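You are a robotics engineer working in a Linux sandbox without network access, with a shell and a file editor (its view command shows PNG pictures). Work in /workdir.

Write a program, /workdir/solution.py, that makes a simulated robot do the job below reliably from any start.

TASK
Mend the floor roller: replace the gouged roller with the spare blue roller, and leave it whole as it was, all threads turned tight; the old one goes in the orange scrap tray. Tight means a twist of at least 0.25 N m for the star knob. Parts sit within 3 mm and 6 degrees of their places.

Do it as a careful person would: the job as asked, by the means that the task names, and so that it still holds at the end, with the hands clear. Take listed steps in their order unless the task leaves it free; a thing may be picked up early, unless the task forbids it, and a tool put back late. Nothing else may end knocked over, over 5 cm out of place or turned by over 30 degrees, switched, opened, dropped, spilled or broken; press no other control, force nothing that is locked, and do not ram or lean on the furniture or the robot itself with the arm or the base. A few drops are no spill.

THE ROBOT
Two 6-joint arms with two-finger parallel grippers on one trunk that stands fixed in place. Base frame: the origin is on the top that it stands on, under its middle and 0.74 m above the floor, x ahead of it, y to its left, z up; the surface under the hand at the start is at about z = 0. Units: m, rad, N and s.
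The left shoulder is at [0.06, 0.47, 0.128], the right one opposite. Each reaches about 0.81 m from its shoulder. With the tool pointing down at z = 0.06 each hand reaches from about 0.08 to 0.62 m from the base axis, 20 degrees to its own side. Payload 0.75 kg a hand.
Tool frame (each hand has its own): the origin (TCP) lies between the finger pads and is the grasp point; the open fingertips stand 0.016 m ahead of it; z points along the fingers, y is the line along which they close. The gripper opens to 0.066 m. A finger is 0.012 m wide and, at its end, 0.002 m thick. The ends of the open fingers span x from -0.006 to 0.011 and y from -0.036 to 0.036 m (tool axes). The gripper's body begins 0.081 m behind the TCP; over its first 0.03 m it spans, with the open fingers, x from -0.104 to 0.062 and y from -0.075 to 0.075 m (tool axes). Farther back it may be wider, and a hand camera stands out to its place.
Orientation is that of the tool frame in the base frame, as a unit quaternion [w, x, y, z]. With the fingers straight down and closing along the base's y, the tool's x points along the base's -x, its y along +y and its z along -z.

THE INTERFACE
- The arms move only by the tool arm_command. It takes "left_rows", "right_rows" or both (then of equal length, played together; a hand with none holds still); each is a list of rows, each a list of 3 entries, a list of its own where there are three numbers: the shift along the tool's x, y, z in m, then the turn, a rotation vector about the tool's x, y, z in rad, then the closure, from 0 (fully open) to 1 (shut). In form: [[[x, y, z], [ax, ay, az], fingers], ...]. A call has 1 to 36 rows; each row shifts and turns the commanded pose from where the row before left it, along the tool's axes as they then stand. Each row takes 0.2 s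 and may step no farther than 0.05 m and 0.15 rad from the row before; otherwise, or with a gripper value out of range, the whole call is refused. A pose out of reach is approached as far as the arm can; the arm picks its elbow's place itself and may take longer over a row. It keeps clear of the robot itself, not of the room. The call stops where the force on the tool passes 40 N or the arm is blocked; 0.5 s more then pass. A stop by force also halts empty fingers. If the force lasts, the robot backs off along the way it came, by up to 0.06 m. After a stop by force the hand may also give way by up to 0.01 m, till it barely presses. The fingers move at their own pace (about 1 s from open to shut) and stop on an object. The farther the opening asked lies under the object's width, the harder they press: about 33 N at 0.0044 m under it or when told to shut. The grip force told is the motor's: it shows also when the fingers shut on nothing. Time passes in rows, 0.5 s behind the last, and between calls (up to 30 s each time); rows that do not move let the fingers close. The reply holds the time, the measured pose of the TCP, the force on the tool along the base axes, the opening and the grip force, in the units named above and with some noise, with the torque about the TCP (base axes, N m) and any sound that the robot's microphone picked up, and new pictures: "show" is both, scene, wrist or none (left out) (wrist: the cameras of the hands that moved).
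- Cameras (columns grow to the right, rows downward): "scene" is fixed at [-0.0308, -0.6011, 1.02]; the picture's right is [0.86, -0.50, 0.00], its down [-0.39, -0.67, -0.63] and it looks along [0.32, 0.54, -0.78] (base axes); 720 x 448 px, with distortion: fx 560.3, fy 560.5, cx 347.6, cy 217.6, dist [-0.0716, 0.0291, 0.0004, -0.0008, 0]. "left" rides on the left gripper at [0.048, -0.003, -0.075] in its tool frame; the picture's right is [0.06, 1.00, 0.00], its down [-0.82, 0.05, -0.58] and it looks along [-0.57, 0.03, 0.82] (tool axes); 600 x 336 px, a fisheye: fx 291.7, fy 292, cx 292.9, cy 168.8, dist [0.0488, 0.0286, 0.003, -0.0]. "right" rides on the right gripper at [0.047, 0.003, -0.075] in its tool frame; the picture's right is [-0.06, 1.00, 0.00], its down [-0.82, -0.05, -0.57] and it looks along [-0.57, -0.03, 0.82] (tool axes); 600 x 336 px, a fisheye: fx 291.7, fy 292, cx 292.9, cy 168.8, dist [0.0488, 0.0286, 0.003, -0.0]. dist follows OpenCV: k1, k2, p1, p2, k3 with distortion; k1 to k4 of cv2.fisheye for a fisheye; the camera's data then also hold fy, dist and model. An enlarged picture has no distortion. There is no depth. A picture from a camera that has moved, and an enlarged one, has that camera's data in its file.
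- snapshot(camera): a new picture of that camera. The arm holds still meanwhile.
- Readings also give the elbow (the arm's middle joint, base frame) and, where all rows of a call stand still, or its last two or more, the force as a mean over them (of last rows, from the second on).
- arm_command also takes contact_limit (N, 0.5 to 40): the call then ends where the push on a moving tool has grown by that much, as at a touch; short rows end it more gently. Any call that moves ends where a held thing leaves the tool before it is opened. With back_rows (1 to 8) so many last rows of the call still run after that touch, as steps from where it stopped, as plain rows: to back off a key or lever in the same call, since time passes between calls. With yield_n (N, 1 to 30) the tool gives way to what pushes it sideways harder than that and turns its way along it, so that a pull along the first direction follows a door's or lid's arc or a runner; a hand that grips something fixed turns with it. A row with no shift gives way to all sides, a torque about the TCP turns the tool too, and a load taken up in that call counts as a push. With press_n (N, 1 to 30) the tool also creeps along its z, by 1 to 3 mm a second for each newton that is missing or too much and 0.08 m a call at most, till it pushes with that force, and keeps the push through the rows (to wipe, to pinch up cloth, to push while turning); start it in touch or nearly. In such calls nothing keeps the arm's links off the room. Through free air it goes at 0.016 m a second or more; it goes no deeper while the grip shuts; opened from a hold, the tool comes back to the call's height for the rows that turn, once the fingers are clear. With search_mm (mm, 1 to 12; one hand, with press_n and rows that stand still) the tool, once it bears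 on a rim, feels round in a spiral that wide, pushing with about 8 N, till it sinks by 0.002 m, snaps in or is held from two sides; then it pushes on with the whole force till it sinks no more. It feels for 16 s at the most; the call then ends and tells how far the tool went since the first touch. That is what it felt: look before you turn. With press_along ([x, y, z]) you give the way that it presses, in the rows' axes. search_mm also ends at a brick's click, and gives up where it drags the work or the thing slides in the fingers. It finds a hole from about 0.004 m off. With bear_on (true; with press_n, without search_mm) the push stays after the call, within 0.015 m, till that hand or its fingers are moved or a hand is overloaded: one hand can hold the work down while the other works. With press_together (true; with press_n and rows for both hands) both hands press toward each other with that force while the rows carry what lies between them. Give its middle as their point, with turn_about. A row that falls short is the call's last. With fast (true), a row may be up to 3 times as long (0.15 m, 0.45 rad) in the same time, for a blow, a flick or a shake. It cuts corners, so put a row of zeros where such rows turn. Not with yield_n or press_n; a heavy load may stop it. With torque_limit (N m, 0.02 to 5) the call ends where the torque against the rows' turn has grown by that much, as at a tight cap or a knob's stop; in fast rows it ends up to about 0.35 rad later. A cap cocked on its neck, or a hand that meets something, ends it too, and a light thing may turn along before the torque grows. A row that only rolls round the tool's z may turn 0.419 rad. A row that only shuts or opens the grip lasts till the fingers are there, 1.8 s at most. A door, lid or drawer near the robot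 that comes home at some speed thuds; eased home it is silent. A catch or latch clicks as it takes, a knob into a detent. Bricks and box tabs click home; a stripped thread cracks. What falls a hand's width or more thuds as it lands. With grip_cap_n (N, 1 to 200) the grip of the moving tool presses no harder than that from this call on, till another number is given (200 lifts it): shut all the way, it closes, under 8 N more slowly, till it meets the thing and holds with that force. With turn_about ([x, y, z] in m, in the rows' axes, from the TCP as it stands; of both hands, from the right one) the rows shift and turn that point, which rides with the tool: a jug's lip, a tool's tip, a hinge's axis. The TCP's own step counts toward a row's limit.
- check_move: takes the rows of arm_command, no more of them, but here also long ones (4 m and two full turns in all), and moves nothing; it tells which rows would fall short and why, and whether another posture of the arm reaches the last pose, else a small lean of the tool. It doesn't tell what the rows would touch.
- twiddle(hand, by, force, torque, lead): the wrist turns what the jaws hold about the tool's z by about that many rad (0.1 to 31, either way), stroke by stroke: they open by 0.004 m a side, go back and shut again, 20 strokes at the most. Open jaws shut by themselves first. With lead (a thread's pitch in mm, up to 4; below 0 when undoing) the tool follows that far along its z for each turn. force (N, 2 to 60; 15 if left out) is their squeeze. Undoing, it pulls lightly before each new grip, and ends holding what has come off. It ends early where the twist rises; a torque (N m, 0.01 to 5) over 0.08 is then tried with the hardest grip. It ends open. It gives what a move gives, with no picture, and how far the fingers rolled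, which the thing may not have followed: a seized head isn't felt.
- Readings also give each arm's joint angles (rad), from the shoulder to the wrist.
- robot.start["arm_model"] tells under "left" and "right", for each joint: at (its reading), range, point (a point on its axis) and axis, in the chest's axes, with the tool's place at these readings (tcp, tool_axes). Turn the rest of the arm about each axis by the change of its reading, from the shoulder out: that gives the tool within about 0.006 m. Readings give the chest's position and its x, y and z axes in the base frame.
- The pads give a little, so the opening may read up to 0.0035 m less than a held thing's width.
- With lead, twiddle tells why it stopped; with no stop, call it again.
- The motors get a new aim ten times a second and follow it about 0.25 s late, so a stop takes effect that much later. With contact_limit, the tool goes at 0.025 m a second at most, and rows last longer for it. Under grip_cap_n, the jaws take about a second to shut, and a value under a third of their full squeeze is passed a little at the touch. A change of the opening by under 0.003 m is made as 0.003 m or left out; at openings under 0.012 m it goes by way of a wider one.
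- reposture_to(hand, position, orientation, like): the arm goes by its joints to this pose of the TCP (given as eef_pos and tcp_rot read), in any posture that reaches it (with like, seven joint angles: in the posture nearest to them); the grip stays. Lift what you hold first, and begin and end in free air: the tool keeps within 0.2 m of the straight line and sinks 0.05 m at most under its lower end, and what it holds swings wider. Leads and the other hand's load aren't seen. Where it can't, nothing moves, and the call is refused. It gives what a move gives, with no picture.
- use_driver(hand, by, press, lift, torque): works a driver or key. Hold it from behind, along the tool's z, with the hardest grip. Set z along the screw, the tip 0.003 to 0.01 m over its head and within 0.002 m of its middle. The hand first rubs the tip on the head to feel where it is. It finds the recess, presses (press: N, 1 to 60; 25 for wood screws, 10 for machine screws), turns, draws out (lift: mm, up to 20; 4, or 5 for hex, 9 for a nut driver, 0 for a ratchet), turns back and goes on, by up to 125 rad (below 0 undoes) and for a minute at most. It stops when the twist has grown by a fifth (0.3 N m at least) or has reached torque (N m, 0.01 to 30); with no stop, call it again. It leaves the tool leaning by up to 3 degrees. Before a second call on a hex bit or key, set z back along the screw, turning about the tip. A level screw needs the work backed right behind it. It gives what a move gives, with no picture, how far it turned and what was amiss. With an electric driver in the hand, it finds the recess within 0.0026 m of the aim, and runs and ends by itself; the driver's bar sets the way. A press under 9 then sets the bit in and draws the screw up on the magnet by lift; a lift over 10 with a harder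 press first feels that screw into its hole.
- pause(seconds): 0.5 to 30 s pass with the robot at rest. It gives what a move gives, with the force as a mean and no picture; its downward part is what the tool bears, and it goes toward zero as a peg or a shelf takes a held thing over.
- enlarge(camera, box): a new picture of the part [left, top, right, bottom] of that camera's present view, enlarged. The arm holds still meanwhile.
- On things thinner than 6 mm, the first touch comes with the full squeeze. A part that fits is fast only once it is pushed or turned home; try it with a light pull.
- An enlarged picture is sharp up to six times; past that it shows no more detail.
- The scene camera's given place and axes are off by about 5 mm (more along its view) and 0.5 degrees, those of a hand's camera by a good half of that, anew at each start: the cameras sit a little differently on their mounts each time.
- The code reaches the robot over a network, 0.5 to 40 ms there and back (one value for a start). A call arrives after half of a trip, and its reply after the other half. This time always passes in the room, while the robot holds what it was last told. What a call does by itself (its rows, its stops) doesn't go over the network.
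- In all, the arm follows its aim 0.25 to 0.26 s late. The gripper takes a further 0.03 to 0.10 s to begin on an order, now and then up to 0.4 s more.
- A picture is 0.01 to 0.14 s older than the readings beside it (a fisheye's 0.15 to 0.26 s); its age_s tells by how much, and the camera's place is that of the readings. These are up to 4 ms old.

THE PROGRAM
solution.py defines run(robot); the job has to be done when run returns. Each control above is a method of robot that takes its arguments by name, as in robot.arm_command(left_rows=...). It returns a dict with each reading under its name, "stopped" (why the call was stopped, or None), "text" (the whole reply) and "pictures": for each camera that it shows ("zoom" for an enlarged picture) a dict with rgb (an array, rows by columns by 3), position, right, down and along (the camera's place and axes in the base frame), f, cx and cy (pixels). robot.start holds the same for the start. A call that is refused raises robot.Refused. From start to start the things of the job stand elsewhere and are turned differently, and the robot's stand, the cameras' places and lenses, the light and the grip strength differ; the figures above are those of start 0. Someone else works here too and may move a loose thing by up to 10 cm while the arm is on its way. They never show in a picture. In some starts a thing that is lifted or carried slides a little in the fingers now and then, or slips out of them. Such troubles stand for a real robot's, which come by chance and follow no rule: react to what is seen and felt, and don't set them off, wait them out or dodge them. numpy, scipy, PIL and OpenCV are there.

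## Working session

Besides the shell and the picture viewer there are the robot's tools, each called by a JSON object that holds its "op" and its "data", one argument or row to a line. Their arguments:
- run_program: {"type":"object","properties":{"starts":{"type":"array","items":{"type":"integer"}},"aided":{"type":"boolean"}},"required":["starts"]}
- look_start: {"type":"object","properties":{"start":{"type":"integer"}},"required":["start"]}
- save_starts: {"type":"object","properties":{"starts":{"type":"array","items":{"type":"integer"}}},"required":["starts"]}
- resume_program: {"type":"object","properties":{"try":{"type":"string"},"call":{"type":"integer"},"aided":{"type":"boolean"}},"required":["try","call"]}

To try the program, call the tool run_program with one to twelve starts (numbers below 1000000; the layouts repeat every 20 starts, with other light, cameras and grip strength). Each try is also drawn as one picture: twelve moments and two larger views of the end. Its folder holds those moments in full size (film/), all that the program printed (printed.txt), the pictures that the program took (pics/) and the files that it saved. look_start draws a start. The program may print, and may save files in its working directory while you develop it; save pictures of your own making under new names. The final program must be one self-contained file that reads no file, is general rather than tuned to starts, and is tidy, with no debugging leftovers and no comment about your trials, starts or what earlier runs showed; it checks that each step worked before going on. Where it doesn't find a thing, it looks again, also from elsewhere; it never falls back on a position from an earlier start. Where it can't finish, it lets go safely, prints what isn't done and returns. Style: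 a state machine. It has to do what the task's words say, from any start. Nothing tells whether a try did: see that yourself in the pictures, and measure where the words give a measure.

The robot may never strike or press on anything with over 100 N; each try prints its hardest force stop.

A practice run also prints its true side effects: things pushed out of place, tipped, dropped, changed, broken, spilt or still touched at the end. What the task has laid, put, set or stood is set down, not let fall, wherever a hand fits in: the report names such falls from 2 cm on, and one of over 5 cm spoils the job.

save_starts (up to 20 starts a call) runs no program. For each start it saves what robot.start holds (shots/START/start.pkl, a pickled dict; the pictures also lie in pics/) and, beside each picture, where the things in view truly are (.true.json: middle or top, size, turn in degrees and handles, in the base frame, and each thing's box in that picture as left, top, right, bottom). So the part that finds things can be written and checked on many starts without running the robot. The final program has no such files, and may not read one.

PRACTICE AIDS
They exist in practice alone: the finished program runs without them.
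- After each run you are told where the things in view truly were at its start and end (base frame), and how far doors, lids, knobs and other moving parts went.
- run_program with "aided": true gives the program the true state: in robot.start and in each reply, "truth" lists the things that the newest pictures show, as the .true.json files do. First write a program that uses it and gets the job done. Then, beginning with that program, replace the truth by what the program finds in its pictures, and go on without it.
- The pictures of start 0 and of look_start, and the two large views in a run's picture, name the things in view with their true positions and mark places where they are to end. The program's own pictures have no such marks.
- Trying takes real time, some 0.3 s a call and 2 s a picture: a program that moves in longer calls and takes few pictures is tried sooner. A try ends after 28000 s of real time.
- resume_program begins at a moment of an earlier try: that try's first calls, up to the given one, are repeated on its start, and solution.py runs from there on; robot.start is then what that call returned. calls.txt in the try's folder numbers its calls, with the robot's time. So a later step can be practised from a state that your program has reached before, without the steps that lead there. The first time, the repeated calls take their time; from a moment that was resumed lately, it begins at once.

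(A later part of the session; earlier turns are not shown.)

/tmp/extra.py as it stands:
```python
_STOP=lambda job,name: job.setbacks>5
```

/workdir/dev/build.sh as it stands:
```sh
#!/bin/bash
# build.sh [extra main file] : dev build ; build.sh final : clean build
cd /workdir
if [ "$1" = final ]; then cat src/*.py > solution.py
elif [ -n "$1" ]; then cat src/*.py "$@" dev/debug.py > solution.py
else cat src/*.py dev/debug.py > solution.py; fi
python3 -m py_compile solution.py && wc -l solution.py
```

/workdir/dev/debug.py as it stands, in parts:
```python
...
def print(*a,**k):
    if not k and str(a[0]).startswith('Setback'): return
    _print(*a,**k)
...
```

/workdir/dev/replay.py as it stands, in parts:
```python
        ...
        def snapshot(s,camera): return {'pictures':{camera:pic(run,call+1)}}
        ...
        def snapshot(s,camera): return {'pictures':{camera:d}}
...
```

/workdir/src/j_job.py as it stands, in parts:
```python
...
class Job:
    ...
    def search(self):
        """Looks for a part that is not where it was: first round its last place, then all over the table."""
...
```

```bash
cd /workdir && cat dev/debug.py && cat dev/mk.sh && cat dev/lg.sh
```

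```text
# ---- development hooks
import pickle as _pickle, time as _time
_LIMIT=3000;_T0=_time.time();_LOG=open('log.txt','w',buffering=1);_N=[0];_TRUTH={};_CALLS=[0];_INJECT=[];_QUIET=[]
np.set_printoptions(suppress=True,linewidth=220,precision=4)
def log(*a): print('[%d]'%_CALLS[0],*a,file=_LOG)
_print=print
def print(*a,**k):
    if not k and str(a[0]).startswith('Setback'): return
    _print(*a,**k)
class _Spy:
    def __init__(s,r): s._r=r;s.start=r.start;s.Refused=r.Refused
    def __getattr__(s,k):
        f=getattr(s._r,k)
        def g(**kw):
            _CALLS[0]+=1
            if _time.time()-_T0>_LIMIT or _CALLS[0]>1500: raise RuntimeError('dev watchdog')
            cut=None
            if k=='arm_command' and _INJECT:
                key=next(x for x in kw if x.endswith('_rows'));rows=kw[key];cut=int(_INJECT.pop()*(len(rows)-3))
                kw[key]=rows[:cut]+[[a,b,max(0,1-(_JOB[0].arm.opening+0.012)/OPEN)] for a,b,c in rows[cut:cut+4]]
            r=f(**kw)
            if cut is not None: r=dict(r);r['stopped']='injected drop at row %d of %d'%(cut,len(rows))
            if 'truth' in r and _JOB and _JOB[0].moves and _JOB[0].part.where=='unknown':
                n={'side plate':'side plate bar','outer roller':'blue roller','spacer':'nylon spacer','spare roller':'spare blue roller'}.get(_JOB[0].part.name,_JOB[0].part.name)
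                for t in r['truth']:
                    if t['name']==n and not (abs(t['centre'][2]-(0.049 if 'roller' in n else 0.082))<0.002 and t['tilt']<3): log('   TRUTH',{a:b for a,b in t.items() if a not in ('box','handles')})
            if 'truth' in r: _TRUTH.update({(t['name'],round(t['centre'][2],2) if t['name'] in ('blue roller','spacer') else 0):t for t in r['truth']})
            extra=[l for l in r['text'].split('\n') if not l.startswith(('left_','right_','chest','t:','left joints','right joints')) and 'times; it has' not in l]
            if extra or r['stopped']: log('   reply',k,r.get('t'),r['stopped'],extra)
            return r
        return g
def _draw(view,items,gamma=0.7):
    im=np.ascontiguousarray((255*(view.rgb[:,:,::-1]/255.)**gamma).astype(np.uint8))
    for shape,frame,others in items:
        o=Outline(view,shape,frame,others)
        if len(o.points)==0: continue
        px,n,_=o.lay(frame);off,st=o.match(px,n,1.2)
        for p,d,s in zip(px,off,st):
            cv2.circle(im,tuple(int(round(v*16)) for v in p),16,(0,255,0) if abs(d)<1.2 and s>0.4 else (0,0,255),-1,cv2.LINE_AA,4)
    return im
_locate=locate
def locate(view,shape,prior,covariance,others=(),**kw):
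    f=_locate(view,shape,prior,covariance,others,**kw);_N[0]+=1
    if _QUIET and covariance[0,0]+covariance[1,1]+covariance[2,2]>1e-4: return f
    name=next((k for k,v in globals().items() if v is shape),'fingers' if len(shape)==4 else 'jig')
    d=difference(prior,f.frame)
    log('   fit',_N[0],name,'score %.2f n %d'%(f.score,f.count),'moved',(d[:3]*1e3).round(1),(d[3:]/DEG).round(1))
    im=_draw(view,[(shape,f.frame,others)]);cv2.putText(im,'%d c%d %s %.2f'%(_N[0],_CALLS[0],name,f.score),(5,20),0,0.7,(0,255,255),2)
    cv2.imwrite('fit%03d.jpg'%_N[0],im,[1,85])
    return f
def rep(a,tag='',target=None,point=(0,0,0)):
    T=a.tool;s=''
    if target is not None: s='miss %s %s'%(((carry(T,point)-carry(target,point))*1e3).round(1),(spin_vector(T[:3,:3]@target[:3,:3].T)/DEG).round(1))
    log(tag,a.name,'t',a.reply['t'],'tcp',(T[:3,3]*1e3).round(1),s,'lead',((a.aim-a.q)*1e3).round(0),'F',a.force,'M',a.moment,'w %.1f g %.0f'%(a.opening*1e3,a.squeeze))
_play=Arm.play
def _p(a,aims,rest=0,**o):
    r=_play(a,aims,rest,**o)
    last=[x for x in aims if not np.isscalar(x)]
    import sys;f=sys._getframe(1)
    while f and not isinstance(f.f_locals.get('self'),Job): f=f.f_back
    T=a.tool;W=getattr(a,'_want',None);s=''
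    if W is not None and last:
        W=a.chain.forward(W+a.offsets);s='miss %s %s'%(((T[:3,3]-W[:3,3])*1e3).round(1),(spin_vector(T[:3,:3]@W[:3,:3].T)/DEG).round(1))
    if a.load and _JOB: s+=' held %s'%((inverse(_JOB[0].site.jig)@T@a.hold)[:3,3]*1e3).round(1)
    log(' ',f.f_code.co_name if f else '',a.name[0],len(aims),'t %.0f'%a.reply['t'],(T[:3,3]*1e3).round(0),s,'lead',((a.aim-a.q)*1e3).round(0),'F',a.force.round(0),'Mz',a.moment[2],'t6 %.2f'%(-a.moment@T[:3,2]),'w %.1f g %.0f'%(a.opening*1e3,a.squeeze))
    return r
Arm.play=_p
_FL=open('fric.txt','w',buffering=1)
_learn=Friction.learn
def _l(f,q,way,laden,lead):
    import sys;a=sys._getframe(1).f_locals['self']
    print(f.chain.side,int(laden),_CALLS[0],len(sys._getframe(1).f_locals['postures']),*q.round(4),*way.astype(int),*(lead*1e3).round(2),*((lead-f.lead(q,way,laden))*1e3).round(2),*((a.q-a._want)*1e3).round(2),file=_FL)
    _learn(f,q,way,laden,lead)
Friction.learn=_l
_gis=Arm.get_in_step
def _g(a):
    q,t,l=a.q.copy(),a.reply['t'],a.aim-a.q;was=a.in_step;_gis(a)
    log('   sync',was,'dt %.1f'%(a.reply['t']-t),'moved',((a.q-q)*1e3).round(0),a.reply['stopped'])
Arm.get_in_step=_g
_upd=Calibration.update
def _u(c,arm,predict,fit,floor):
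    frame,sl=c.slopes(predict);s=difference(frame,fit.frame)
    log('   chi2 %.0f'%(s@np.linalg.solve(sl@c.covariance@sl.T+np.linalg.inv(fit.information+np.eye(6))+floor,s)));_upd(c,arm,predict,fit,floor)
Calibration.update=_u
_drive=Arm.drive
def _d(a,postures,rest=0,**o):
    a._want=([x for x in postures if not np.isscalar(x)] or [None])[-1]
    return _drive(a,postures,rest,**o)
Arm.drive=_d
_JOB=[];_KINDS={'R':ROLLERS,'S':SPACERS,'P':PLATES,'K':KNOBS,**{'k%d'%i:k for i,k in zip((0,1,2,4,5,6,7,8),[k for k in KINDS if not k.penalty]) if k.tipped},'ends':ROLLERS_BY_ENDS,'pfa':PLATES_FROM_ABOVE}
class _P(_pickle.Pickler):
    def persistent_id(s,o):
        if isinstance(o,_Spy): return 'robot'
        if isinstance(o,Kind): return next(k for k,v in _KINDS.items() if v is o)
        if isinstance(o,View): return 'lens'+next(a.name for a in _JOB[0].site.arms if a.lens is o)
        if isinstance(o,type) and globals().get(o.__name__) is o and o.__name__[0].isupper(): return 'cls'+o.__name__
        if isinstance(o,dict) and 'text' in o and 't' in o: return 'reply'
def _dump(job,name):
    import io,zlib;b=io.BytesIO()
    lens={a.name:{k:v for k,v in vars(a.lens).items() if k not in ('rgb','log')} for a in job.site.arms}
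    _P(b).dump(job);_pickle.dump((name,_CALLS[0],_N[0],lens,zlib.compress(b.getvalue())),open('s%03d_%s.pkl'%(_CALLS[0],name),'wb'))
def _load(blob,robot):
    import io,zlib
    name,_CALLS[0],_N[0],lens,z=_pickle.loads(blob)
    class U(_pickle.Unpickler):
        def persistent_load(s,k):
            if k=='robot': return robot
            if k=='reply': return robot.start
            if k.startswith('cls'): return globals()[k[3:]]
            if k.startswith('lens'): v=View.__new__(View);vars(v).update(lens[k[4:]]);return v
            return _KINDS[k]
    job=U(io.BytesIO(zlib.decompress(z))).load();vars(job).setdefault('failed',[]);return job,name
def _wrap(name):
    f=getattr(Job,name)
    def g(job):
        if name in ('check','search_axle','plan','bring','find','grasp','thread_on','screw','recover','search','start_thread','tighten'):
            try: _dump(job,name)
            except Exception as e: log('dump failed',repr(e))
        if _time.time()-_T0>_LIMIT: raise RuntimeError('dev watchdog')
        log('==',name,*([job.part.name,'->',job.goal] if job.moves else []),job.arm.name,'t %.0f'%max(a.reply.get('t',0) for a in job.site.arms),'cpu %.0f'%_time.process_time())
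        if _STOP and _STOP(job,name): print('dev stop at',name);return None
        if name in ('bring','check_tray') and _DROP and _DROP(job): _INJECT.append(_RNG.random())
        try: r=f(job)
        except Exception as e: log('   !!',repr(e));raise
        if name in ('survey',): log('   jig',job.site.calibration.place,'tray',job.site.tray[:2,3],'spare',job.site.spare.frame[:2,3],'err',[(a.errors[:6]/DEG).round(1) for a in job.site.arms])
        if name=='plan' and job.moves: log('   take',job.part.frame[:3,3],'%.0f'%(yaw_of(job.part.frame)/DEG),'put',job.target[:3,3],'%.0f'%(yaw_of(job.target)/DEG),job.arm.name,'tipped',job.part.kind.tipped,'ends'*(job.part.kind is ROLLERS_BY_ENDS))
        if job.arm.load and name in ('bring','grasp'): d=difference(inverse(job.part.kind.grasps[0]),job.arm.hold);log('   hold',(d[:3]*1e3).round(1),(d[3:]/DEG).round(1))
        return r
    g.__name__=name;setattr(Job,name,g)
for _n in 'begin survey search plan find grasp lift bring set_down thread_on release check unscrew start_thread screw tighten recover finish give_up search_axle search_tray check_tray'.split():
    if hasattr(Job,_n): _wrap(_n)
_seated=Workplace.fit_on_axle
def _ss(site,arm,part,*a,**k):
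    sc,r=_seated(site,arm,part,*a,**k)
    log('   seated',part.name,'%.2f'%sc,(r[:3,3]*1e3).round(1),'tilt',(r[:2,2]/DEG).round(1),'yaw %.0f'%(yaw_of(r)/DEG))
    return sc,r
Workplace.fit_on_axle=_ss
_DROP=globals().get('_DROP');_RNG=np.random.default_rng()
_stray=Workplace.sight_stray
def _st(site,arm,part,place):
    _dump(_JOB[0],'stray');_QUIET.append(1)
    try: r=_stray(site,arm,part,place)
    finally: _QUIET.pop()
    log('   stray at',place,r,*([part.frame[:3,3],'%.0f'%(yaw_of(part.frame)/DEG),'tipped',part.kind.tipped] if r else []));return r
Workplace.sight_stray=_st
_ml=Workplace.marked_like
def _m(site,arm,view,part,frame):
    side=np.vstack([ring(0.025,z) for z in np.linspace(0.01,0.05,9)]);f=inverse(arm.camera)@frame
    side=side[np.sum(unit(inverse(f)[:3,3]-side)*unit(side*[1,1,0]),axis=1)>0.2]
    if len(side): r,_,b=view.sample(view.project(carry(f,side))).T;log('   caught: side',len(side),'clean %.2f'%np.mean(b-r>0.2))
    return _ml(site,arm,view,part,frame)
Workplace.marked_like=_m
_cl=Workplace.coloured_like
def _c(site,wide,part,kind,frame):
    inner=(carry(frame@kind.lie,kind.corners)+carry(frame,kind.middle))/2;w,seen=wide.pixels(inner);L=wide.view.log
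    tw,ts=wide.pixels(0.0);d=np.median(L[w],axis=0)-np.median(L[tw][ts&MIDDLE],axis=0)
    log('   colour',part.name,kind.tipped,'share %.2f seen %.2f b-r %.2f'%(wide.shows(kind.material,inner).mean(),seen.mean(),d[2]-d[0]))
    return _cl(site,wide,part,kind,frame)
Workplace.coloured_like=_c
_tip=Workplace.tray_in_place
def _t(site,arm):
    _dump(_JOB[0],'tray');r=_tip(site,arm);t=_LAST_TRAY[0];log('   tray in place',r,None if t is None else ((t[:2,3]-site.tray[:2,3])*1e3).round(0));return r
_LAST_TRAY=[None];_ft=find_tray
def find_tray(*a): _LAST_TRAY[0]=_ft(*a);return _LAST_TRAY[0]
Workplace.tray_in_place=_t
_sit=Workplace.stands_in_tray
def _s2(site,arm,part):
    view, round_it = site.overview(arm), carry(part.frame, ring(part.kind.radius + 0.01, 0))
    log('   in tray: orange',view.shows('orange', round_it).sum(),'bare',view.shows('bare', round_it).sum());return _sit(site,arm,part)
Workplace.stands_in_tray=_s2
_caught=Workplace.sight_caught
def _ca(site,arm,part):
    r=_caught(site,arm,part)
    if r: log('   caught',(part.frame[:3,3]*1e3).round(0),'lean %.0f'%(np.hypot(*part.frame[:2,2])/DEG))
    return r
Workplace.sight_caught=_ca
_STOP=globals().get('_STOP');_RESUME=globals().get('_RESUME')
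def run(robot):
    t=_time.time();robot=_Spy(robot)
    try:
        if _RESUME:
            import base64;job,name=_load(base64.b64decode(_RESUME),robot)
        else: job,name=Job(robot),'begin'
        _JOB[:]=[job];job.run(getattr(job,name))
    except Exception as e:
        import traceback; log(traceback.format_exc()); print('CRASH',repr(e)[:200],[(f.name,f.lineno) for f in traceback.extract_tb(e.__traceback__)][-3:])
    finally: print('real %.0f s, calls %d'%(_time.time()-t,_CALLS[0]))
#!/bin/bash
# mk.sh [stop-expression of job,name] [resume pickle]
cd /workdir; : > /tmp/extra.py
[ -n "$1" ] && echo "_STOP=lambda job,name: $1" >> /tmp/extra.py
[ -n "$2" ] && echo "_RESUME='$(base64 -w0 $2)'" >> /tmp/extra.py
dev/build.sh /tmp/extra.py
#!/bin/bash
# lg.sh run from to [grep -v pattern]
awk -F'[][]' -v a=$2 -v b=$3 '$2>=a && $2<=b' /workdir/runs/$1/log.txt | grep -v "reply snapshot" | grep -Ev "${4:-@@@}" | sed 's/\. / /g; s/\.\]/]/g; s/  */ /g; s/\[ /[/g; s/ \]/]/g' | cut -c1-${W:-170}
```

```bash
cd /workdir && ls runs | tail -50 | tr '\n' ' '; grep -n -m3 unscrew runs/028_start260/log.txt; awk '/unscrew/{f=1} f{print; n++} n>60{exit}' runs/028_start260/log.txt | cut -c1-220
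```

```text
026_start210 026_start211 026_start212 026_start214 026_start217 026_start219 027_start221 027_start224 027_start226 027_start227 027_start228 027_start230 027_start233 027_start235 027_start236 027_start238 027_start241 027_start250 028_start260 028_start262 028_start263 028_start265 028_start269 028_start270 028_start271 028_start272 028_start274 028_start277 028_start279 028_start290 029_start0 029_start1 029_start10 029_start13 029_start15 029_start4 029_start6 029_start7 030_start300 030_start301 030_start302 030_start303 030_start304 030_start305 030_start306 030_start307 030_start308 030_start309 030_start310 030_start311 53:[38] == unscrew star knob -> table left t 60 cpu 7
54:[39]   unscrew l 5 t 62 [296.  50. 242.] miss [ 0.2  0.1 -6.4] [0.1 0.5 0.3] lead [  6.  -9. -32. -14.  14.  -6.] F [-4. 13. -8.] Mz -0.2 t6 0.07 w 38.4 g 33
56:[41]   unscrew l 9 t 68 [296.  50. 244.] miss [ 0.1 -0.3 -4.7] [-0.1  0.4  0.3] lead [  5.  -9. -27. -14.  12.  -6.] F [ -5.  14. -13.] Mz -0.2 t6 0.10 w 38.4 g 33
[38] == unscrew star knob -> table left t 60 cpu 7
[39]   unscrew l 5 t 62 [296.  50. 242.] miss [ 0.2  0.1 -6.4] [0.1 0.5 0.3] lead [  6.  -9. -32. -14.  14.  -6.] F [-4. 13. -8.] Mz -0.2 t6 0.07 w 38.4 g 33
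[40]   go_back l 11 t 65 [295.  50. 243.] miss [-0.1  0.2  0.5] [-0.1 -0.   0.1] lead [ -2.  -4. -18.   4.   4.  -5.] F [-8. 10. -5.] Mz 0.13 t6 0.02 w 50.4 g 0
[41]   unscrew l 9 t 68 [296.  50. 244.] miss [ 0.1 -0.3 -4.7] [-0.1  0.4  0.3] lead [  5.  -9. -27. -14.  12.  -6.] F [ -5.  14. -13.] Mz -0.2 t6 0.10 w 38.4 g 33
[42]   go_back l 11 t 71 [296.  51. 243.] miss [0.4 1.4 0.4] [ 0.  -0.4  0.2] lead [ -3.   1. -25.  11.   9.  -6.] F [-8. 10. -5.] Mz 0.1 t6 0.01 w 50.3 g 0
[43]   unscrew l 9 t 74 [295.  49. 245.] miss [-0.5 -1.1 -4.5] [-0.   0.3  0.1] lead [  2. -10. -25. -11.  11.  -4.] F [ -4.  14. -14.] Mz -0.17 t6 0.08 w 38.4 g 33
[44]   go_back l 11 t 77 [297.  49. 244.] miss [ 1.5 -1.   1.3] [ 0.1 -0.2 -0.2] lead [ -2. -14.  -1.   8.  -5.  -2.] F [-4.  6. -3.] Mz 0.05 t6 0.02 w 50.4 g 0
[45]   unscrew l 9 t 80 [296.  50. 246.] miss [ 0.8 -0.  -4. ] [-0.   0.4  0.4] lead [  6.  -9. -24. -13.  10.  -4.] F [-4. 14. -9.] Mz -0.19 t6 0.07 w 38.4 g 33
[46]   go_back l 11 t 83 [296.  51. 244.] miss [0.3 0.8 0.7] [-0.1 -0.2  0.1] lead [ -1.  -3. -20.   6.   5.  -3.] F [-7.  9. -6.] Mz 0.1 t6 0.00 w 50.4 g 0
[47]   unscrew l 9 t 86 [295.  49. 245.] miss [-0.2 -1.3 -4.8] [0.  0.4 0.4] lead [  3. -14. -20. -12.   7.  -8.] F [ -5.  14. -12.] Mz -0.13 t6 0.13 w 38.4 g 33
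[48]   go_back l 11 t 89 [296.  50. 244.] miss [0.5 0.3 0.4] [-0.2 -0.2  0.3] lead [ -2.  -2. -22.   7.  10.  -6.] F [-7.  9. -6.] Mz 0.1 t6 0.01 w 50.3 g 0
[49]   unscrew l 9 t 92 [296.  49. 246.] miss [ 0.1 -1.  -4.4] [0.  0.4 0.1] lead [  4. -12. -21. -13.   9.  -2.] F [-5. 14. -6.] Mz -0.19 t6 0.05 w 38.4 g 33
[50]   go_back l 11 t 94 [297.  50. 246.] miss [1.2 0.2 1.3] [ 0.1 -0.4  0.2] lead [ -3.  -6. -12.  12.   2.  -7.] F [-9.  9. -6.] Mz 0.09 t6 0.00 w 50.4 g 0
[51]   unscrew l 9 t 97 [295.  49. 247.] miss [-0.  -0.6 -3.7] [0.  0.5 0.5] lead [  4. -13. -17. -13.   3.  -6.] F [ -4.  14. -14.] Mz -0.19 t6 0.06 w 38.5 g 32
[52]   go_back l 11 t 100 [295.  51. 246.] miss [-0.4  0.8  1. ] [-0.2 -0.2  0. ] lead [ -2.  -0. -22.   5.   6.  -3.] F [-8.  9. -5.] Mz 0.1 t6 0.01 w 50.5 g 0
[53]   unscrew l 9 t 103 [295.  49. 247.] miss [-0.  -0.5 -4.6] [-0.1  0.4  0.3] lead [  4.  -9. -27. -13.  12.  -7.] F [-5. 14. -6.] Mz -0.18 t6 0.05 w 38.4 g 33
[54]   go_back l 11 t 106 [296.  51. 246.] miss [0.7 0.9 0.9] [-0.  -0.4  0.2] lead [ -2.  -2. -19.  10.   6.  -6.] F [-8. 10. -6.] Mz 0.13 t6 0.03 w 50.4 g 0
[55]   unscrew l 9 t 109 [295.  49. 247.] miss [-0.2 -0.6 -4.4] [0.  0.4 0.2] lead [  4. -11. -23. -13.   9.  -4.] F [ -5.  14. -11.] Mz -0.21 t6 0.03 w 38.4 g 33
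[56]   go_back l 11 t 112 [296.  51. 247.] miss [0.9 0.7 1.2] [ 0.1 -0.2  0.4] lead [ -2.  -6. -13.  10.  -0. -11.] F [-8. 10. -6.] Mz 0.07 t6 -0.01 w 50.4 g 0
[57]   unscrew l 9 t 114 [295.  49. 248.] miss [-0.3 -1.1 -3.8] [0.1 0.3 0.1] lead [  2. -12. -19. -10.   6.  -1.] F [-4. 10. -4.] Mz -0.13 t6 0.04 w 38.4 g 33
[58]   go_back l 11 t 117 [296.  50. 246.] miss [ 0.6 -0.2  0.5] [ 0.  -0.5  0.3] lead [ -5.  -5. -17.  13.   7.  -9.] F [-7.  9. -6.] Mz 0.13 t6 0.03 w 50.4 g 0
[59]   unscrew l 9 t 120 [296.  48. 248.] miss [ 0.6 -1.7 -4.3] [0.1 0.4 0.5] lead [  4. -19. -10. -11.   1.  -6.] F [-2.  9. -2.] Mz 0.02 t6 0.09 w 38.4 g 33
[60]   go_back l 11 t 123 [296.  50. 248.] miss [ 0.3 -0.1  1.6] [-0.  -0.4  0.2] lead [ -4.  -4. -14.  10.   4.  -8.] F [-8.  9. -6.] Mz 0.09 t6 -0.00 w 50.4 g 0
[61]   unscrew l 9 t 126 [296.  50. 249.] miss [ 0.3 -0.1 -3.7] [-0.   0.3  0.2] lead [  4.  -8. -26. -11.  11.  -3.] F [-5. 12. -6.] Mz -0.16 t6 0.03 w 38.4 g 33
[62]   go_back l 11 t 129 [296.  51. 247.] miss [0.6 1.5 0.2] [ 0.  -0.4  0.2] lead [ -2.  -0. -24.  11.   8.  -5.] F [-8. 10. -6.] Mz 0.08 t6 0.00 w 50.3 g 0
[63]   unscrew l 9 t 132 [295.  48. 247.] miss [-0.7 -1.4 -5.7] [ 0.1  0.5 -0. ] lead [  3. -11. -27. -14.  13.  -2.] F [ -5.  14. -14.] Mz -0.2 t6 0.06 w 38.4 g 34
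[64]   go_back l 11 t 134 [297.  50. 248.] miss [1.7 0.3 0.6] [ 0.1 -0.2  0.2] lead [ -1.  -9. -11.   9.   0.  -7.] F [-8.  9. -7.] Mz 0.11 t6 0.02 w 50.4 g 0
[65]   unscrew l 9 t 137 [295.  48. 249.] miss [-0.2 -1.6 -4.8] [0.2 0.3 0.3] lead [  2. -16. -17. -10.   5.  -5.] F [ -5.  15. -12.] Mz -0.14 t6 0.10 w 38.4 g 33
[66]   go_back l 11 t 140 [296.  50. 248.] miss [0.7 0.3 0.2] [-0.  -0.6  0.3] lead [ -4.  -2. -21.  13.  11.  -7.] F [-8. 10. -6.] Mz 0.07 t6 -0.01 w 50.4 g 0
[67]   unscrew l 9 t 143 [296.  48. 249.] miss [ 0.  -1.9 -4.9] [0.1 0.4 0.1] lead [  3. -15. -18. -11.   8.  -3.] F [-6. 14. -6.] Mz -0.21 t6 0.00 w 38.4 g 33
[68]   go_back l 11 t 146 [296.  50. 249.] miss [ 0.8 -0.1  0.8] [-0.2 -0.2  0.3] lead [ -2.  -4. -18.   5.   8.  -7.] F [-7.  9. -6.] Mz 0.14 t6 0.03 w 50.3 g 0
[69]   unscrew l 9 t 149 [295.  50. 250.] miss [-0.1  0.3 -4.4] [-0.1  0.2  0.2] lead [  3.  -3. -36. -10.  17.  -6.] F [-5. 13. -5.] Mz -0.14 t6 0.08 w 38.4 g 33
[70]   go_back l 11 t 152 [296.  50. 249.] miss [0.1 0.4 0.8] [-0.  -0.5  0.3] lead [ -5.  -1. -21.  12.   9.  -8.] F [-7.  9. -6.] Mz 0.08 t6 -0.01 w 50.4 g 0
[71]   unscrew l 9 t 155 [295.  49. 250.] miss [-0.  -1.2 -4.5] [-0.   0.3  0.4] lead [  3. -13. -21. -11.   8.  -8.] F [ -4.  14. -14.] Mz -0.18 t6 0.11 w 38.4 g 33
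[72]   go_back l 11 t 158 [297.  50. 250.] miss [1.3 0.4 0.8] [-0.1 -0.5  0.2] lead [ -2.  -4. -17.  11.   7.  -5.] F [-8. 10. -7.] Mz 0.1 t6 -0.00 w 50.4 g 0
[73]   unscrew l 9 t 160 [296.  49. 251.] miss [ 0.2 -0.6 -4.6] [-0.   0.3  0.3] lead [  4.  -9. -27. -11.  12.  -7.] F [ -3.  15. -14.] Mz -0.18 t6 0.03 w 38.4 g 33
[74]   go_back l 11 t 164 [296.  50. 249.] miss [0.9 0.4 0. ] [-0.1 -0.   0.1] lead [  0.  -5. -18.   3.   5.  -2.] F [-8. 10. -6.] Mz 0.13 t6 0.02 w 50.4 g 0
[75]   unscrew l 9 t 166 [296.  50. 256.] miss [0.4 0.4 0.5] [-0.1 -0.  -0.2] lead [  3.  -4. -19.  -6.   6.   6.] F [-5. 14. -8.] Mz -0.16 t6 -0.06 w 38.4 g 33
[76]   unscrew l 2 t 167 [295.  50. 264.] miss [-0.8  0.2  0.9] [-0.2 -0.1 -0.2] lead [  1.  -2. -21.  -6.   7.  -4.] F [-4. 13. -8.] Mz -0.09 t6 0.03 w 38.4 g 33
[77]   unscrew l 8 t 170 [296.  51. 264.] miss [ 0.2  0.8 -0.6] [ 0.2 -0.2  0.2] held [  0.2   0.8 241.4] lead [ -4. -28.  -5.   8.  -4.  -9.] F [  8. -13.   5.] Mz 0.04 t6 0.00 w 38.4 g 33
[77] == lift star knob -> table left t 170 cpu 7
[78]   lift l 2 t 170 [296.  50. 270.] miss [ 0.4 -0.6  1. ] [-0.1  0.1 -0.3] held [  0.6   0.3 247.4] lead [-0. -9. -9. -4. -2.  3.] F [-5. 10. -6.] Mz 0.02 t6 0.06 w 38.4 g 33
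[78] == bring star knob -> table left t 170 cpu 7
[79]    sync False dt 0.7 moved [ 0.  1. -2.  1.  2. -1.] None
[80]   travel l 19 t 176 [350. 189.  68.] miss [-0.2 -0.6  0.4] [ 0.1 -0.1 -0.3] held [ 52.3 140.4  45.1] lead [-4. -4.  0. -1. -5.  4.] F [ 0. -1.  5.] Mz 0.11 t6 0.10 w 38.4 g 33
[81]    fit 13 KNOB score 0.60 n 211 moved [-0.4  0.  -0.1] [ 0.2  0.4 -0.6]
[81]    fit 14 KNOB score 0.58 n 208 moved [ 0.3  0.1 -0.4] [ 0.4 -0.4 20.2]
[81]    fit 15 KNOB score 0.61 n 204 moved [ 1.2 -0.3 -0.9] [  0.5  -1.9 -18.4]
[81]    hold [ 1.3  0.1 -0.9] [ 0.9 -1.7  0. ]
[81] == set_down star knob -> table left t 176 cpu 8
[82]   set_down l 3 t 178 [349. 192.  37.] miss [-0.4  1.5  0.8] [ 0.2 -0.1 -0. ] held [ 52.  142.4  12.5] lead [-2.  0. -4.  6. -8. -6.] F [ 1. -1.  4.] Mz 0.04 t6 -0.01 w 38.4 g 34
[83]   set_down l 4 t 179 [351. 191.  23.] miss [1.1 0.8 1.4] [-0.  -0.1 -0.2] held [ 53.6 141.7  -0.9] lead [ 2. -0.  0. -8. -7. 15.] F [-0.  0.  7.] Mz 0.09 t6 0.09 w 38.4 g 33
[84]   set_down l 2 t 180 [352. 190.  23.] miss [ 2.2 -0.1  4.3] [-0.3 -0.5 -0. ] held [ 54.8 140.7  -1. ] lead [ 5.  6.  2. -2. -6.  6.] F [-1.  1. 12.] Mz 0.1 t6 0.06 w 38.4 g 33
[84] == release star knob -> table left t 180 cpu 8
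[85]   release l 2 t 181 [352. 191.  22.] miss [ 0.2  0.5 -1.1] [ 0.2 -0.   0.2] lead [ 1. -7. -0.  5. -5. -7.] F [ 3. -0.  3.] Mz 0.04 t6 0.05 w 50.4 g 0
[86]   release l 4 t 183 [352. 191.  68.] miss [0.2 0.2 1. ] [ 0.1  0.1 -0. ] lead [  2. -24. -10.  -1.  -6.   0.] F [-0. -1. -7.] Mz -0.04 t6 -0.02 w 50.4 g 0
[86] == check star knob -> table left t 183 cpu 8
[87]    fit 16 KNOB score 0.69 n 200 moved [-1.   0.3  0.4] [-0.1  0.9 -0.4]
[87]    fit 17 KNOB score 0.69 n 200 moved [-1.1 -0.   0.4] [-0.2  0.9 19.5]
[87]    fit 18 KNOB score 0.69 n 200 moved [-0.9  0.7  0.4] [  0.    0.9 -20.3]
[87] == plan side plate -> table left t 183 cpu 9
```

```bash
cd /workdir && dev/mk.sh "job.setbacks>3 or name=='set_down'"
```

```text
2265 solution.py
```

{"op": "run_program", "data": {
  "starts": [308],
  "aided": true
}}

```text
start 308: the program ran to its end; ended at 182 s after 81 calls; force stops 0; side effects: jr knob is still touched; picture: runs/031_start308/film.png
truly, at the start (base frame, m): blue roller middle [0.15, 0.0, 0.049], turned -90.0 degrees; nylon spacer middle [0.15, 0.0, 0.082], turned -90.0 degrees; spare blue roller middle [0.14, -0.09, 0.029], turned -157.0 degrees; nylon spacer middle [0.15, 0.0, 0.148], turned -90.0 degrees; blue roller middle [0.15, 0.0, 0.181], turned -90.0 degrees; side plate bar middle [0.171, 0.0, 0.215], turned -90.0 degrees; star knob middle [0.15, 0.0, 0.233], turned -90.0 degrees; gouged roller middle [0.15, 0.0, 0.115], turned -90.0 degrees; scrap top [0.25, -0.27, 0.004], turned -90.0 degrees; roller leaflet middle [0.454, 0.277, 0.133], turned -82.0 degrees; orange scrap tray middle [0.25, -0.27, 0.015], turned -90.0 degrees; hand roller frame middle [0.3, 0.0, 0.121], turned -90.0 degrees
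truly, at the end (base frame, m): blue roller middle [0.15, 0.0, 0.049], turned -90.0 degrees; nylon spacer middle [0.15, 0.0, 0.082], turned -90.0 degrees; spare blue roller middle [0.14, -0.09, 0.029], turned -157.0 degrees; nylon spacer middle [0.15, 0.0, 0.148], turned -90.0 degrees; blue roller middle [0.15, 0.0, 0.181], turned -90.0 degrees; side plate bar middle [0.171, 0.0, 0.215], turned -90.0 degrees; star knob middle [0.171, 0.148, 0.058], turned -72.0 degrees; gouged roller middle [0.15, 0.0, 0.115], turned -90.0 degrees; scrap top [0.25, -0.27, 0.004], turned -90.0 degrees; hand roller frame middle [0.299, 0.0, 0.121], turned -90.0 degrees; roller leaflet middle [0.454, 0.277, 0.133], turned -82.0 degrees; orange scrap tray middle [0.25, -0.27, 0.015], turned -90.0 degrees
dev stop at set_down
real 255 s, calls 81
```

```bash
cd /workdir && W=200 dev/lg.sh 031_start308 34 81 go_back; cat runs/031_start308/calls.txt | sed -n '36,42p;70,81p' | tr '\n' ';'
```

```text
[34] fit 10 jig score 0.55 n 803 moved [3.4 2.4 -1.4] [0.5 -0.8 0.6]
[34] fit 11 jig score 0.54 n 801 moved [0.1 0.4 -0] [0.1 -0 -0.1]
[34] chi2 5
[35] fit 12 KNOB score 0.69 n 204 moved [-0.4 0.2 -0.1] [0.2 0.6 9.7]
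[35] fit 13 KNOB score 0.68 n 204 moved [-0.4 -0 -0.1] [-0.3 0.5 -29.9]
[35] fit 14 KNOB score 0.69 n 204 moved [-0.3 0.3 -0.1] [0.3 0.6 -10.2]
[35] seated star knob 0.69 [0 0.4 218.9] tilt [0.1 -0.7] yaw -70
[35] == grasp star knob -> table left t 60 cpu 8
[36] grasp l 4 t 63 [157 -0 250] miss [0.4 0.8 -0.1] [-0.1 0.1 -0.2] lead [5 -26 -7 -7 1 8] F [2 -14 4] Mz -0.01 t6 0.02 w 50.0 g 0
[37] grasp l 2 t 64 [157 -1 241] miss [0.2 0.6 -0.8] [0 0 -0] lead [4 -1 -7 -5 0 6] F [0 0 4] Mz 0.02 t6 0.01 w 50.0 g 0
[38] grasp l 1 t 65 [157 -1 241] lead [4 -1 -7 -2 0 3] F [1 2 2] Mz -0.03 t6 0.02 w 38.4 g 33
[38] == unscrew star knob -> table left t 65 cpu 8
[39] unscrew l 5 t 67 [156 -2 241] miss [-0 -0.8 -7.1] [0.5 0.8 0.9] lead [8 -15 -20 -18 5 -9] F [-1 15 -15] Mz -0.16 t6 0.06 w 38.4 g 33
[41] unscrew l 9 t 73 [157 -3 242] miss [1 -1.4 -6.8] [0.4 0.3 0.7] lead [6 -16 -20 -10 8 -8] F [1 14 -9] Mz -0.13 t6 0.14 w 38.4 g 33
[43] unscrew l 9 t 79 [157 -2 243] miss [0.6 -0.6 -6] [0.3 0.6 1.2] lead [7 -13 -20 -14 5 -15] F [1 14 -10] Mz -0.14 t6 0.13 w 38.4 g 33
[45] unscrew l 9 t 85 [157 -2 243] miss [1.1 -1 -6.3] [0.2 0.5 0.7] lead [8 -12 -24 -14 11 -8] F [-0 15 -10] Mz -0.14 t6 0.09 w 38.4 g 32
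[47] unscrew l 9 t 90 [158 -2 244] miss [1.2 -0.5 -6.3] [0.1 0.4 0.8] lead [8 -9 -29 -12 14 -11] F [2 14 -10] Mz -0.16 t6 0.09 w 38.4 g 33
[49] unscrew l 9 t 97 [158 -3 245] miss [1.3 -1.4 -5.8] [0.4 0.6 1] lead [9 -18 -11 -14 1 -8] F [1 14 -10] Mz -0.14 t6 0.14 w 38.4 g 33
[51] unscrew l 9 t 102 [156 -2 244] miss [-0.5 -0.6 -6.5] [0.5 0.6 0.3] lead [5 -10 -26 -15 10 -2] F [1 14 -9] Mz -0.13 t6 0.10 w 38.4 g 33
[53] unscrew l 9 t 108 [156 -3 245] miss [-0.5 -1.4 -6.4] [0.4 0.3 0.8] lead [3 -16 -18 -9 4 -12] F [1 15 -10] Mz -0.14 t6 0.09 w 38.4 g 33
[55] unscrew l 9 t 114 [157 -2 246] miss [1 -1.3 -5.7] [0.4 0.6 1] lead [8 -18 -12 -14 0 -10] F [1 13 -9] Mz -0.15 t6 0.10 w 38.4 g 33
[57] unscrew l 9 t 120 [157 -3 246] miss [0.2 -1.4 -6.2] [0.4 0.6 0.6] lead [7 -15 -18 -15 6 -6] F [0 13 -9] Mz -0.15 t6 0.05 w 38.4 g 34
[59] unscrew l 9 t 125 [157 -2 246] miss [0.4 -0.7 -6.3] [0.4 0.4 0.9] lead [5 -13 -23 -11 7 -12] F [1 14 -9] Mz -0.12 t6 0.13 w 38.4 g 33
[61] unscrew l 9 t 131 [157 -2 247] miss [0.7 -0.7 -6.2] [0.2 0.6 1.2] lead [7 -13 -21 -14 6 -16] F [1 15 -8] Mz -0.14 t6 0.13 w 38.4 g 33
[63] unscrew l 9 t 137 [157 -2 247] miss [0.2 -1.3 -5.9] [0.5 0.5 0.9] lead [6 -18 -12 -12 -1 -10] F [0 14 -7] Mz -0.13 t6 0.14 w 38.4 g 33
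[65] unscrew l 9 t 143 [156 -2 248] miss [-0.4 -1.1 -5.9] [0.5 0.4 0.6] lead [4 -15 -18 -10 3 -7] F [1 14 -8] Mz -0.07 t6 0.11 w 38.4 g 32
[67] unscrew l 9 t 149 [157 -3 248] miss [0.9 -1.6 -6.1] [0.5 0.6 0.9] lead [8 -19 -11 -14 1 -7] F [2 13 -10] Mz -0.14 t6 0.13 w 38.4 g 33
[69] unscrew l 9 t 155 [158 -2 248] miss [1.4 -0.3 -6.5] [0.4 0.6 1.2] lead [9 -13 -22 -14 5 -14] F [1 14 -11] Mz -0.16 t6 0.11 w 38.4 g 33
[71] unscrew l 9 t 160 [157 -2 249] miss [0.7 -0.9 -6] [0.5 0.7 0.6] lead [9 -14 -18 -17 4 -4] F [0 14 -7] Mz -0.12 t6 0.07 w 38.4 g 33
[73] unscrew l 9 t 166 [158 -2 250] miss [1.3 -0.8 -5.5] [0.3 0.4 0.9] lead [7 -14 -19 -11 5 -9] F [1 15 -9] Mz -0.13 t6 0.10 w 38.4 g 33
[75] unscrew l 9 t 172 [157 -2 256] miss [0.4 -0.4 0.1] [0.1 0.2 0.1] lead [5 -8 -9 -8 -1 6] F [-0 13 -6] Mz -0.12 t6 -0.03 w 38.4 g 33
[76] unscrew l 2 t 173 [157 -1 263] miss [0.3 -0 0.7] [0 0.2 0.4] lead [4 -7 -8 -7 -3 -6] F [-0 14 -6] Mz -0.06 t6 0.04 w 38.4 g 33
[77] unscrew l 8 t 175 [156 -1 265] miss [-0.1 0.2 -0.5] [0.1 -0.1 0.2] held [-0.1 0.3 241.5] lead [-4 -28 -4 6 -2 -8] F [2 -14 4] Mz 0.05 t6 -0.00 w 38.4 g 33
[77] == lift star knob -> table left t 175 cpu 9
[78] lift l 2 t 176 [157 -1 270] miss [0.5 0.3 0.1] [0.1 0.1 0.2] held [0.4 0.6 246.5] lead [-1 -5 -15 1 -1 -5] F [-2 11 -6] Mz -0.03 t6 0.03 w 38.4 g 33
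[78] == bring star knob -> table left t 176 cpu 9
[79] sync False dt 0.7 moved [0 0 -1 0 2 0] None
[80] travel l 21 t 182 [182 146 67] miss [2.2 1.2 -0.8] [0.4 0.1 0.5] held [26.1 147.5 43.8] lead [5 -4 2 -4 -10 4] F [0 0 5] Mz 0.14 t6 0.14 w 38.4 g 33
[81] fit 15 KNOB score 0.63 n 199 moved [0.2 0.2 -0.6] [-0.4 -2.6 16.2]
[81] fit 16 KNOB score 0.63 n 193 moved [-0.3 0.1 -0.4] [0.9 -1.3 -21.1]
[81] fit 17 KNOB score 0.64 n 194 moved [0 0.2 -0.5] [-0.3 -1.9 -1.3]
[81] hold [-0 0.2 -0.5] [0.3 -1.9 -0]
[81] == set_down star knob -> table left t 182 cpu 10
36 62.9 s arm_command;37 63.9 s arm_command;38 65.3 s arm_command;39 67.0 s arm_command;40 70.0 s arm_command;41 73.0 s arm_command;42 76.1 s arm_command;70 157.8 s arm_command;71 160.5 s arm_command;72 163.4 s arm_command;73 166.2 s arm_command;74 169.1 s arm_command;75 172.1 s arm_command;76 173.0 s arm_command;77 175.1 s arm_command;78 176.1 s arm_command;79 176.8 s reposture_to;80 182.1 s arm_command;81 182.1 s enlarge;
```

```bash
cd /workdir && cat > dev/pulls.py <<'E'
import re,glob,sys,numpy as np
free=[];lifts={};gv=[]
for f in sorted(glob.glob('runs/02[2678]_*/log.txt')+glob.glob('runs/03*/log.txt')):
    L=open(f).read().split('\n');part=None;un=[]
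    for i,l in enumerate(L):
        m=re.search(r'== (\w+) (.*?) -> (\w+)',l)
        if m: part=m.group(2)+'>'+m.group(3)
        m=re.search(r'^\[\d+\]\s+(\w+) ([lr]) (\d+) t \d+ \[(.*?)\] miss \[(.*?)\].*? F \[(.*?)\]',l)
        if not m: continue
        p=np.array(m.group(4).split(),float);miss=np.array(m.group(5).split(),float);F=np.array(m.group(6).split(),float)
        if m.group(1)=='unscrew': un.append((int(m.group(3)),p[2],miss[2],F[2],p[0],p[1],m.group(2)))
        if m.group(1)=='lift' and p[2]>200: lifts.setdefault(part,[]).append(miss[2])
    if un:
        strokes=[u for u in un if u[0] in (5,9,10,6)]
        pulls=[(k,u) for k,u in enumerate(un) if u[0]<5]
        print(f.split('/')[1],un[0][6],'xy %.0f %.0f'%un[0][4:6],'strokes',len(strokes),'med miss %.1f'%np.median([u[2] for u in strokes]),'sd %.1f'%np.std([u[2] for u in strokes[:-1]]),'last',[u[2] for u in strokes[-2:]],'pulls',[(u[2]) for k,u in pulls])
for k,v in lifts.items(): print(k,len(v),np.percentile(v,[0,5,50,95,100]).round(1))
E
python3 dev/pulls.py | sed 's/np.float64//g'
```

```text
022_start111 l xy 254 2 strokes 19 med miss -5.5 sd 0.6 last [(-5.1), (-0.3)] pulls [(-1.1)]
022_start119 l xy 248 105 strokes 19 med miss -7.1 sd 0.5 last [(-7.1), (-0.3)] pulls [(0.1)]
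022_start124 l xy 300 1 strokes 19 med miss -6.8 sd 0.6 last [(-6.6), (-3.0)] pulls [(-1.6)]
022_start128 l xy 153 -4 strokes 19 med miss -6.5 sd 0.4 last [(-6.2), (-0.8)] pulls [(-1.1)]
022_start133 l xy 257 48 strokes 19 med miss -7.4 sd 0.4 last [(-7.5), (-0.7)] pulls [(-1.2)]
022_start135 l xy 309 45 strokes 19 med miss -5.6 sd 0.4 last [(-5.8), (-0.9)] pulls [(-1.1)]
022_start136 l xy 249 100 strokes 19 med miss -7.0 sd 0.4 last [(-6.6), (-1.2)] pulls [(1.3)]
022_start138 l xy 152 -0 strokes 19 med miss -6.7 sd 0.5 last [(-6.9), (-0.5)] pulls [(0.2)]
022_start142 l xy 304 99 strokes 19 med miss -6.4 sd 0.3 last [(-5.5), (-1.3)] pulls [(-1.3)]
022_start146 l xy 248 51 strokes 19 med miss -5.6 sd 0.2 last [(-5.5), (-0.4)] pulls [(-1.0)]
022_start149 l xy 251 97 strokes 19 med miss -5.6 sd 0.4 last [(-5.6), (-0.7)] pulls [(-0.8)]
022_start150 l xy 209 102 strokes 19 med miss -5.3 sd 0.7 last [(-4.7), (-0.0)] pulls [(0.1)]
026_start200 l xy 296 49 strokes 19 med miss -5.3 sd 0.3 last [(-4.9), (0.5)] pulls [(-0.3)]
026_start201 l xy 251 100 strokes 19 med miss -5.9 sd 0.4 last [(-5.3), (-0.1)] pulls [(1.2)]
026_start202 l xy 302 99 strokes 19 med miss -6.1 sd 0.3 last [(-5.8), (-0.3)] pulls [(-0.9)]
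026_start203 l xy 206 1 strokes 19 med miss -6.7 sd 0.3 last [(-6.4), (-0.1)] pulls [(-0.6)]
026_start205 l xy 302 49 strokes 19 med miss -6.5 sd 0.5 last [(-7.0), (-0.2)] pulls [(-0.8)]
026_start209 l xy 252 96 strokes 19 med miss -6.1 sd 0.4 last [(-6.4), (-0.7)] pulls [(-0.7)]
026_start210 l xy 208 99 strokes 19 med miss -6.4 sd 0.4 last [(-6.5), (-1.3)] pulls [(1.2)]
026_start211 l xy 253 2 strokes 19 med miss -5.3 sd 0.4 last [(-5.1), (-0.7)] pulls [(-0.5)]
026_start212 l xy 248 105 strokes 19 med miss -5.4 sd 0.6 last [(-5.1), (-1.3)] pulls [(-0.6)]
026_start214 l xy 249 101 strokes 19 med miss -5.3 sd 0.3 last [(-5.7), (-0.0)] pulls [(-0.6)]
026_start217 l xy 250 103 strokes 19 med miss -6.8 sd 0.4 last [(-7.2), (-0.2)] pulls [(2.1)]
026_start219 l xy 247 99 strokes 19 med miss -6.2 sd 0.5 last [(-7.1), (-0.0)] pulls [(2.7)]
027_start221 l xy 251 100 strokes 19 med miss -6.1 sd 0.4 last [(-6.3), (-0.5)] pulls [(-0.4)]
027_start224 l xy 302 2 strokes 19 med miss -5.9 sd 0.4 last [(-6.5), (-0.4)] pulls [(0.0)]
027_start226 l xy 248 51 strokes 19 med miss -4.9 sd 0.6 last [(-5.8), (-0.9)] pulls [(-1.1)]
027_start227 l xy 302 47 strokes 19 med miss -5.2 sd 0.9 last [(-4.5), (0.2)] pulls [(-1.1)]
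027_start228 l xy 157 -2 strokes 19 med miss -6.7 sd 0.3 last [(-6.5), (-0.1)] pulls [(0.2)]
027_start230 l xy 208 101 strokes 19 med miss -5.3 sd 0.5 last [(-5.5), (-0.6)] pulls [(-1.1)]
027_start233 l xy 257 49 strokes 19 med miss -6.8 sd 0.5 last [(-6.8), (-1.3)] pulls [(-2.9)]
027_start235 l xy 308 45 strokes 19 med miss -4.2 sd 0.4 last [(-4.5), (1.0)] pulls [(1.0)]
027_start236 l xy 248 100 strokes 19 med miss -7.3 sd 0.6 last [(-7.1), (-0.8)] pulls [(-1.0)]
027_start238 l xy 150 3 strokes 19 med miss -6.7 sd 0.4 last [(-6.6), (-0.6)] pulls [(0.6)]
027_start241 l xy 251 99 strokes 19 med miss -5.9 sd 0.3 last [(-6.5), (-0.8)] pulls [(-0.5)]
027_start250 l xy 207 99 strokes 19 med miss -6.1 sd 0.3 last [(-5.8), (-1.0)] pulls [(0.7)]
028_start260 l xy 296 50 strokes 19 med miss -4.5 sd 0.6 last [(-4.6), (0.5)] pulls [(0.9)]
028_start262 l xy 302 98 strokes 19 med miss -6.2 sd 0.5 last [(-6.3), (-0.8)] pulls [(-0.5)]
028_start263 l xy 204 1 strokes 19 med miss -5.8 sd 0.4 last [(-6.1), (-1.8)] pulls [(-1.6)]
028_start265 l xy 302 48 strokes 19 med miss -7.1 sd 0.7 last [(-8.4), (-0.7)] pulls [(-0.9)]
028_start269 l xy 250 96 strokes 19 med miss -6.1 sd 0.5 last [(-6.5), (0.3)] pulls [(-0.7)]
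028_start270 l xy 208 100 strokes 19 med miss -4.8 sd 0.7 last [(-4.8), (0.0)] pulls [(-1.3)]
028_start271 l xy 253 1 strokes 19 med miss -6.2 sd 0.6 last [(-6.3), (-0.7)] pulls [(-1.0)]
028_start272 l xy 247 105 strokes 19 med miss -5.4 sd 0.3 last [(-5.6), (-0.9)] pulls [(-0.8)]
028_start274 l xy 248 101 strokes 19 med miss -5.9 sd 0.5 last [(-5.5), (-0.9)] pulls [(0.6)]
028_start277 l xy 248 103 strokes 19 med miss -6.1 sd 0.4 last [(-5.8), (-0.0)] pulls [(-1.0)]
028_start279 l xy 249 104 strokes 19 med miss -6.2 sd 0.4 last [(-6.2), (0.0)] pulls [(-0.8)]
028_start290 l xy 208 101 strokes 19 med miss -5.1 sd 0.7 last [(-5.1), (0.1)] pulls [(-0.8)]
031_start308 l xy 156 -2 strokes 19 med miss -6.2 sd 0.4 last [(-5.5), (0.1)] pulls [(0.7)]
star knob>table 49 [-3.3 -2.1 -0.8  0.3  1. ]
side plate>table 48 [-2.9 -1.7 -0.8  0.4  1. ]
outer roller>table 50 [-26.1  -3.   -0.1   1.2   1.9]
spacer>table 48 [-2.2 -1.8 -0.7  0.6  1.5]
gouged roller>tray 55 [-2.5 -1.3 -0.1  1.7  4. ]
star knob>axle 1 [-0.3 -0.3 -0.3 -0.3 -0.3]
gouged roller>table 1 [2.1 2.1 2.1 2.1 2.1]
side plate>axle 1 [0.1 0.1 0.1 0.1 0.1]
spacer>axle 1 [0.3 0.3 0.3 0.3 0.3]
```

```bash
cd /workdir && cat > solution.py <<'E'
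import numpy as np
from scipy.spatial.transform import Rotation
def run(robot):
    r=robot.start
    def show(tag,r): print(tag,r['t'],r['left_eef_pos'],r['left_contact_force'],r['left_moment'],r['left_opening'],r.get('stopped'),[(t['name'],t['centre'],t.get('tilt')) for t in r.get('truth',[]) if t['name'] in ('star knob','side plate bar')])
    show('start',r)
    w,x,y,z=r['left_tcp_rot'];R=Rotation.from_quat([x,y,z,w]).as_matrix();up=R.T@[0,0,1.]
    r2=robot.snapshot(camera='left');show('snap',{**r,**r2})
    for k in range(6):
        r=robot.arm_command(left_rows=[[(up*0.002).tolist(),[0,0,0],1.0]],show='wrist');show('up %d'%(2*k+2),r)
E
echo ok
```

```text
ok
```

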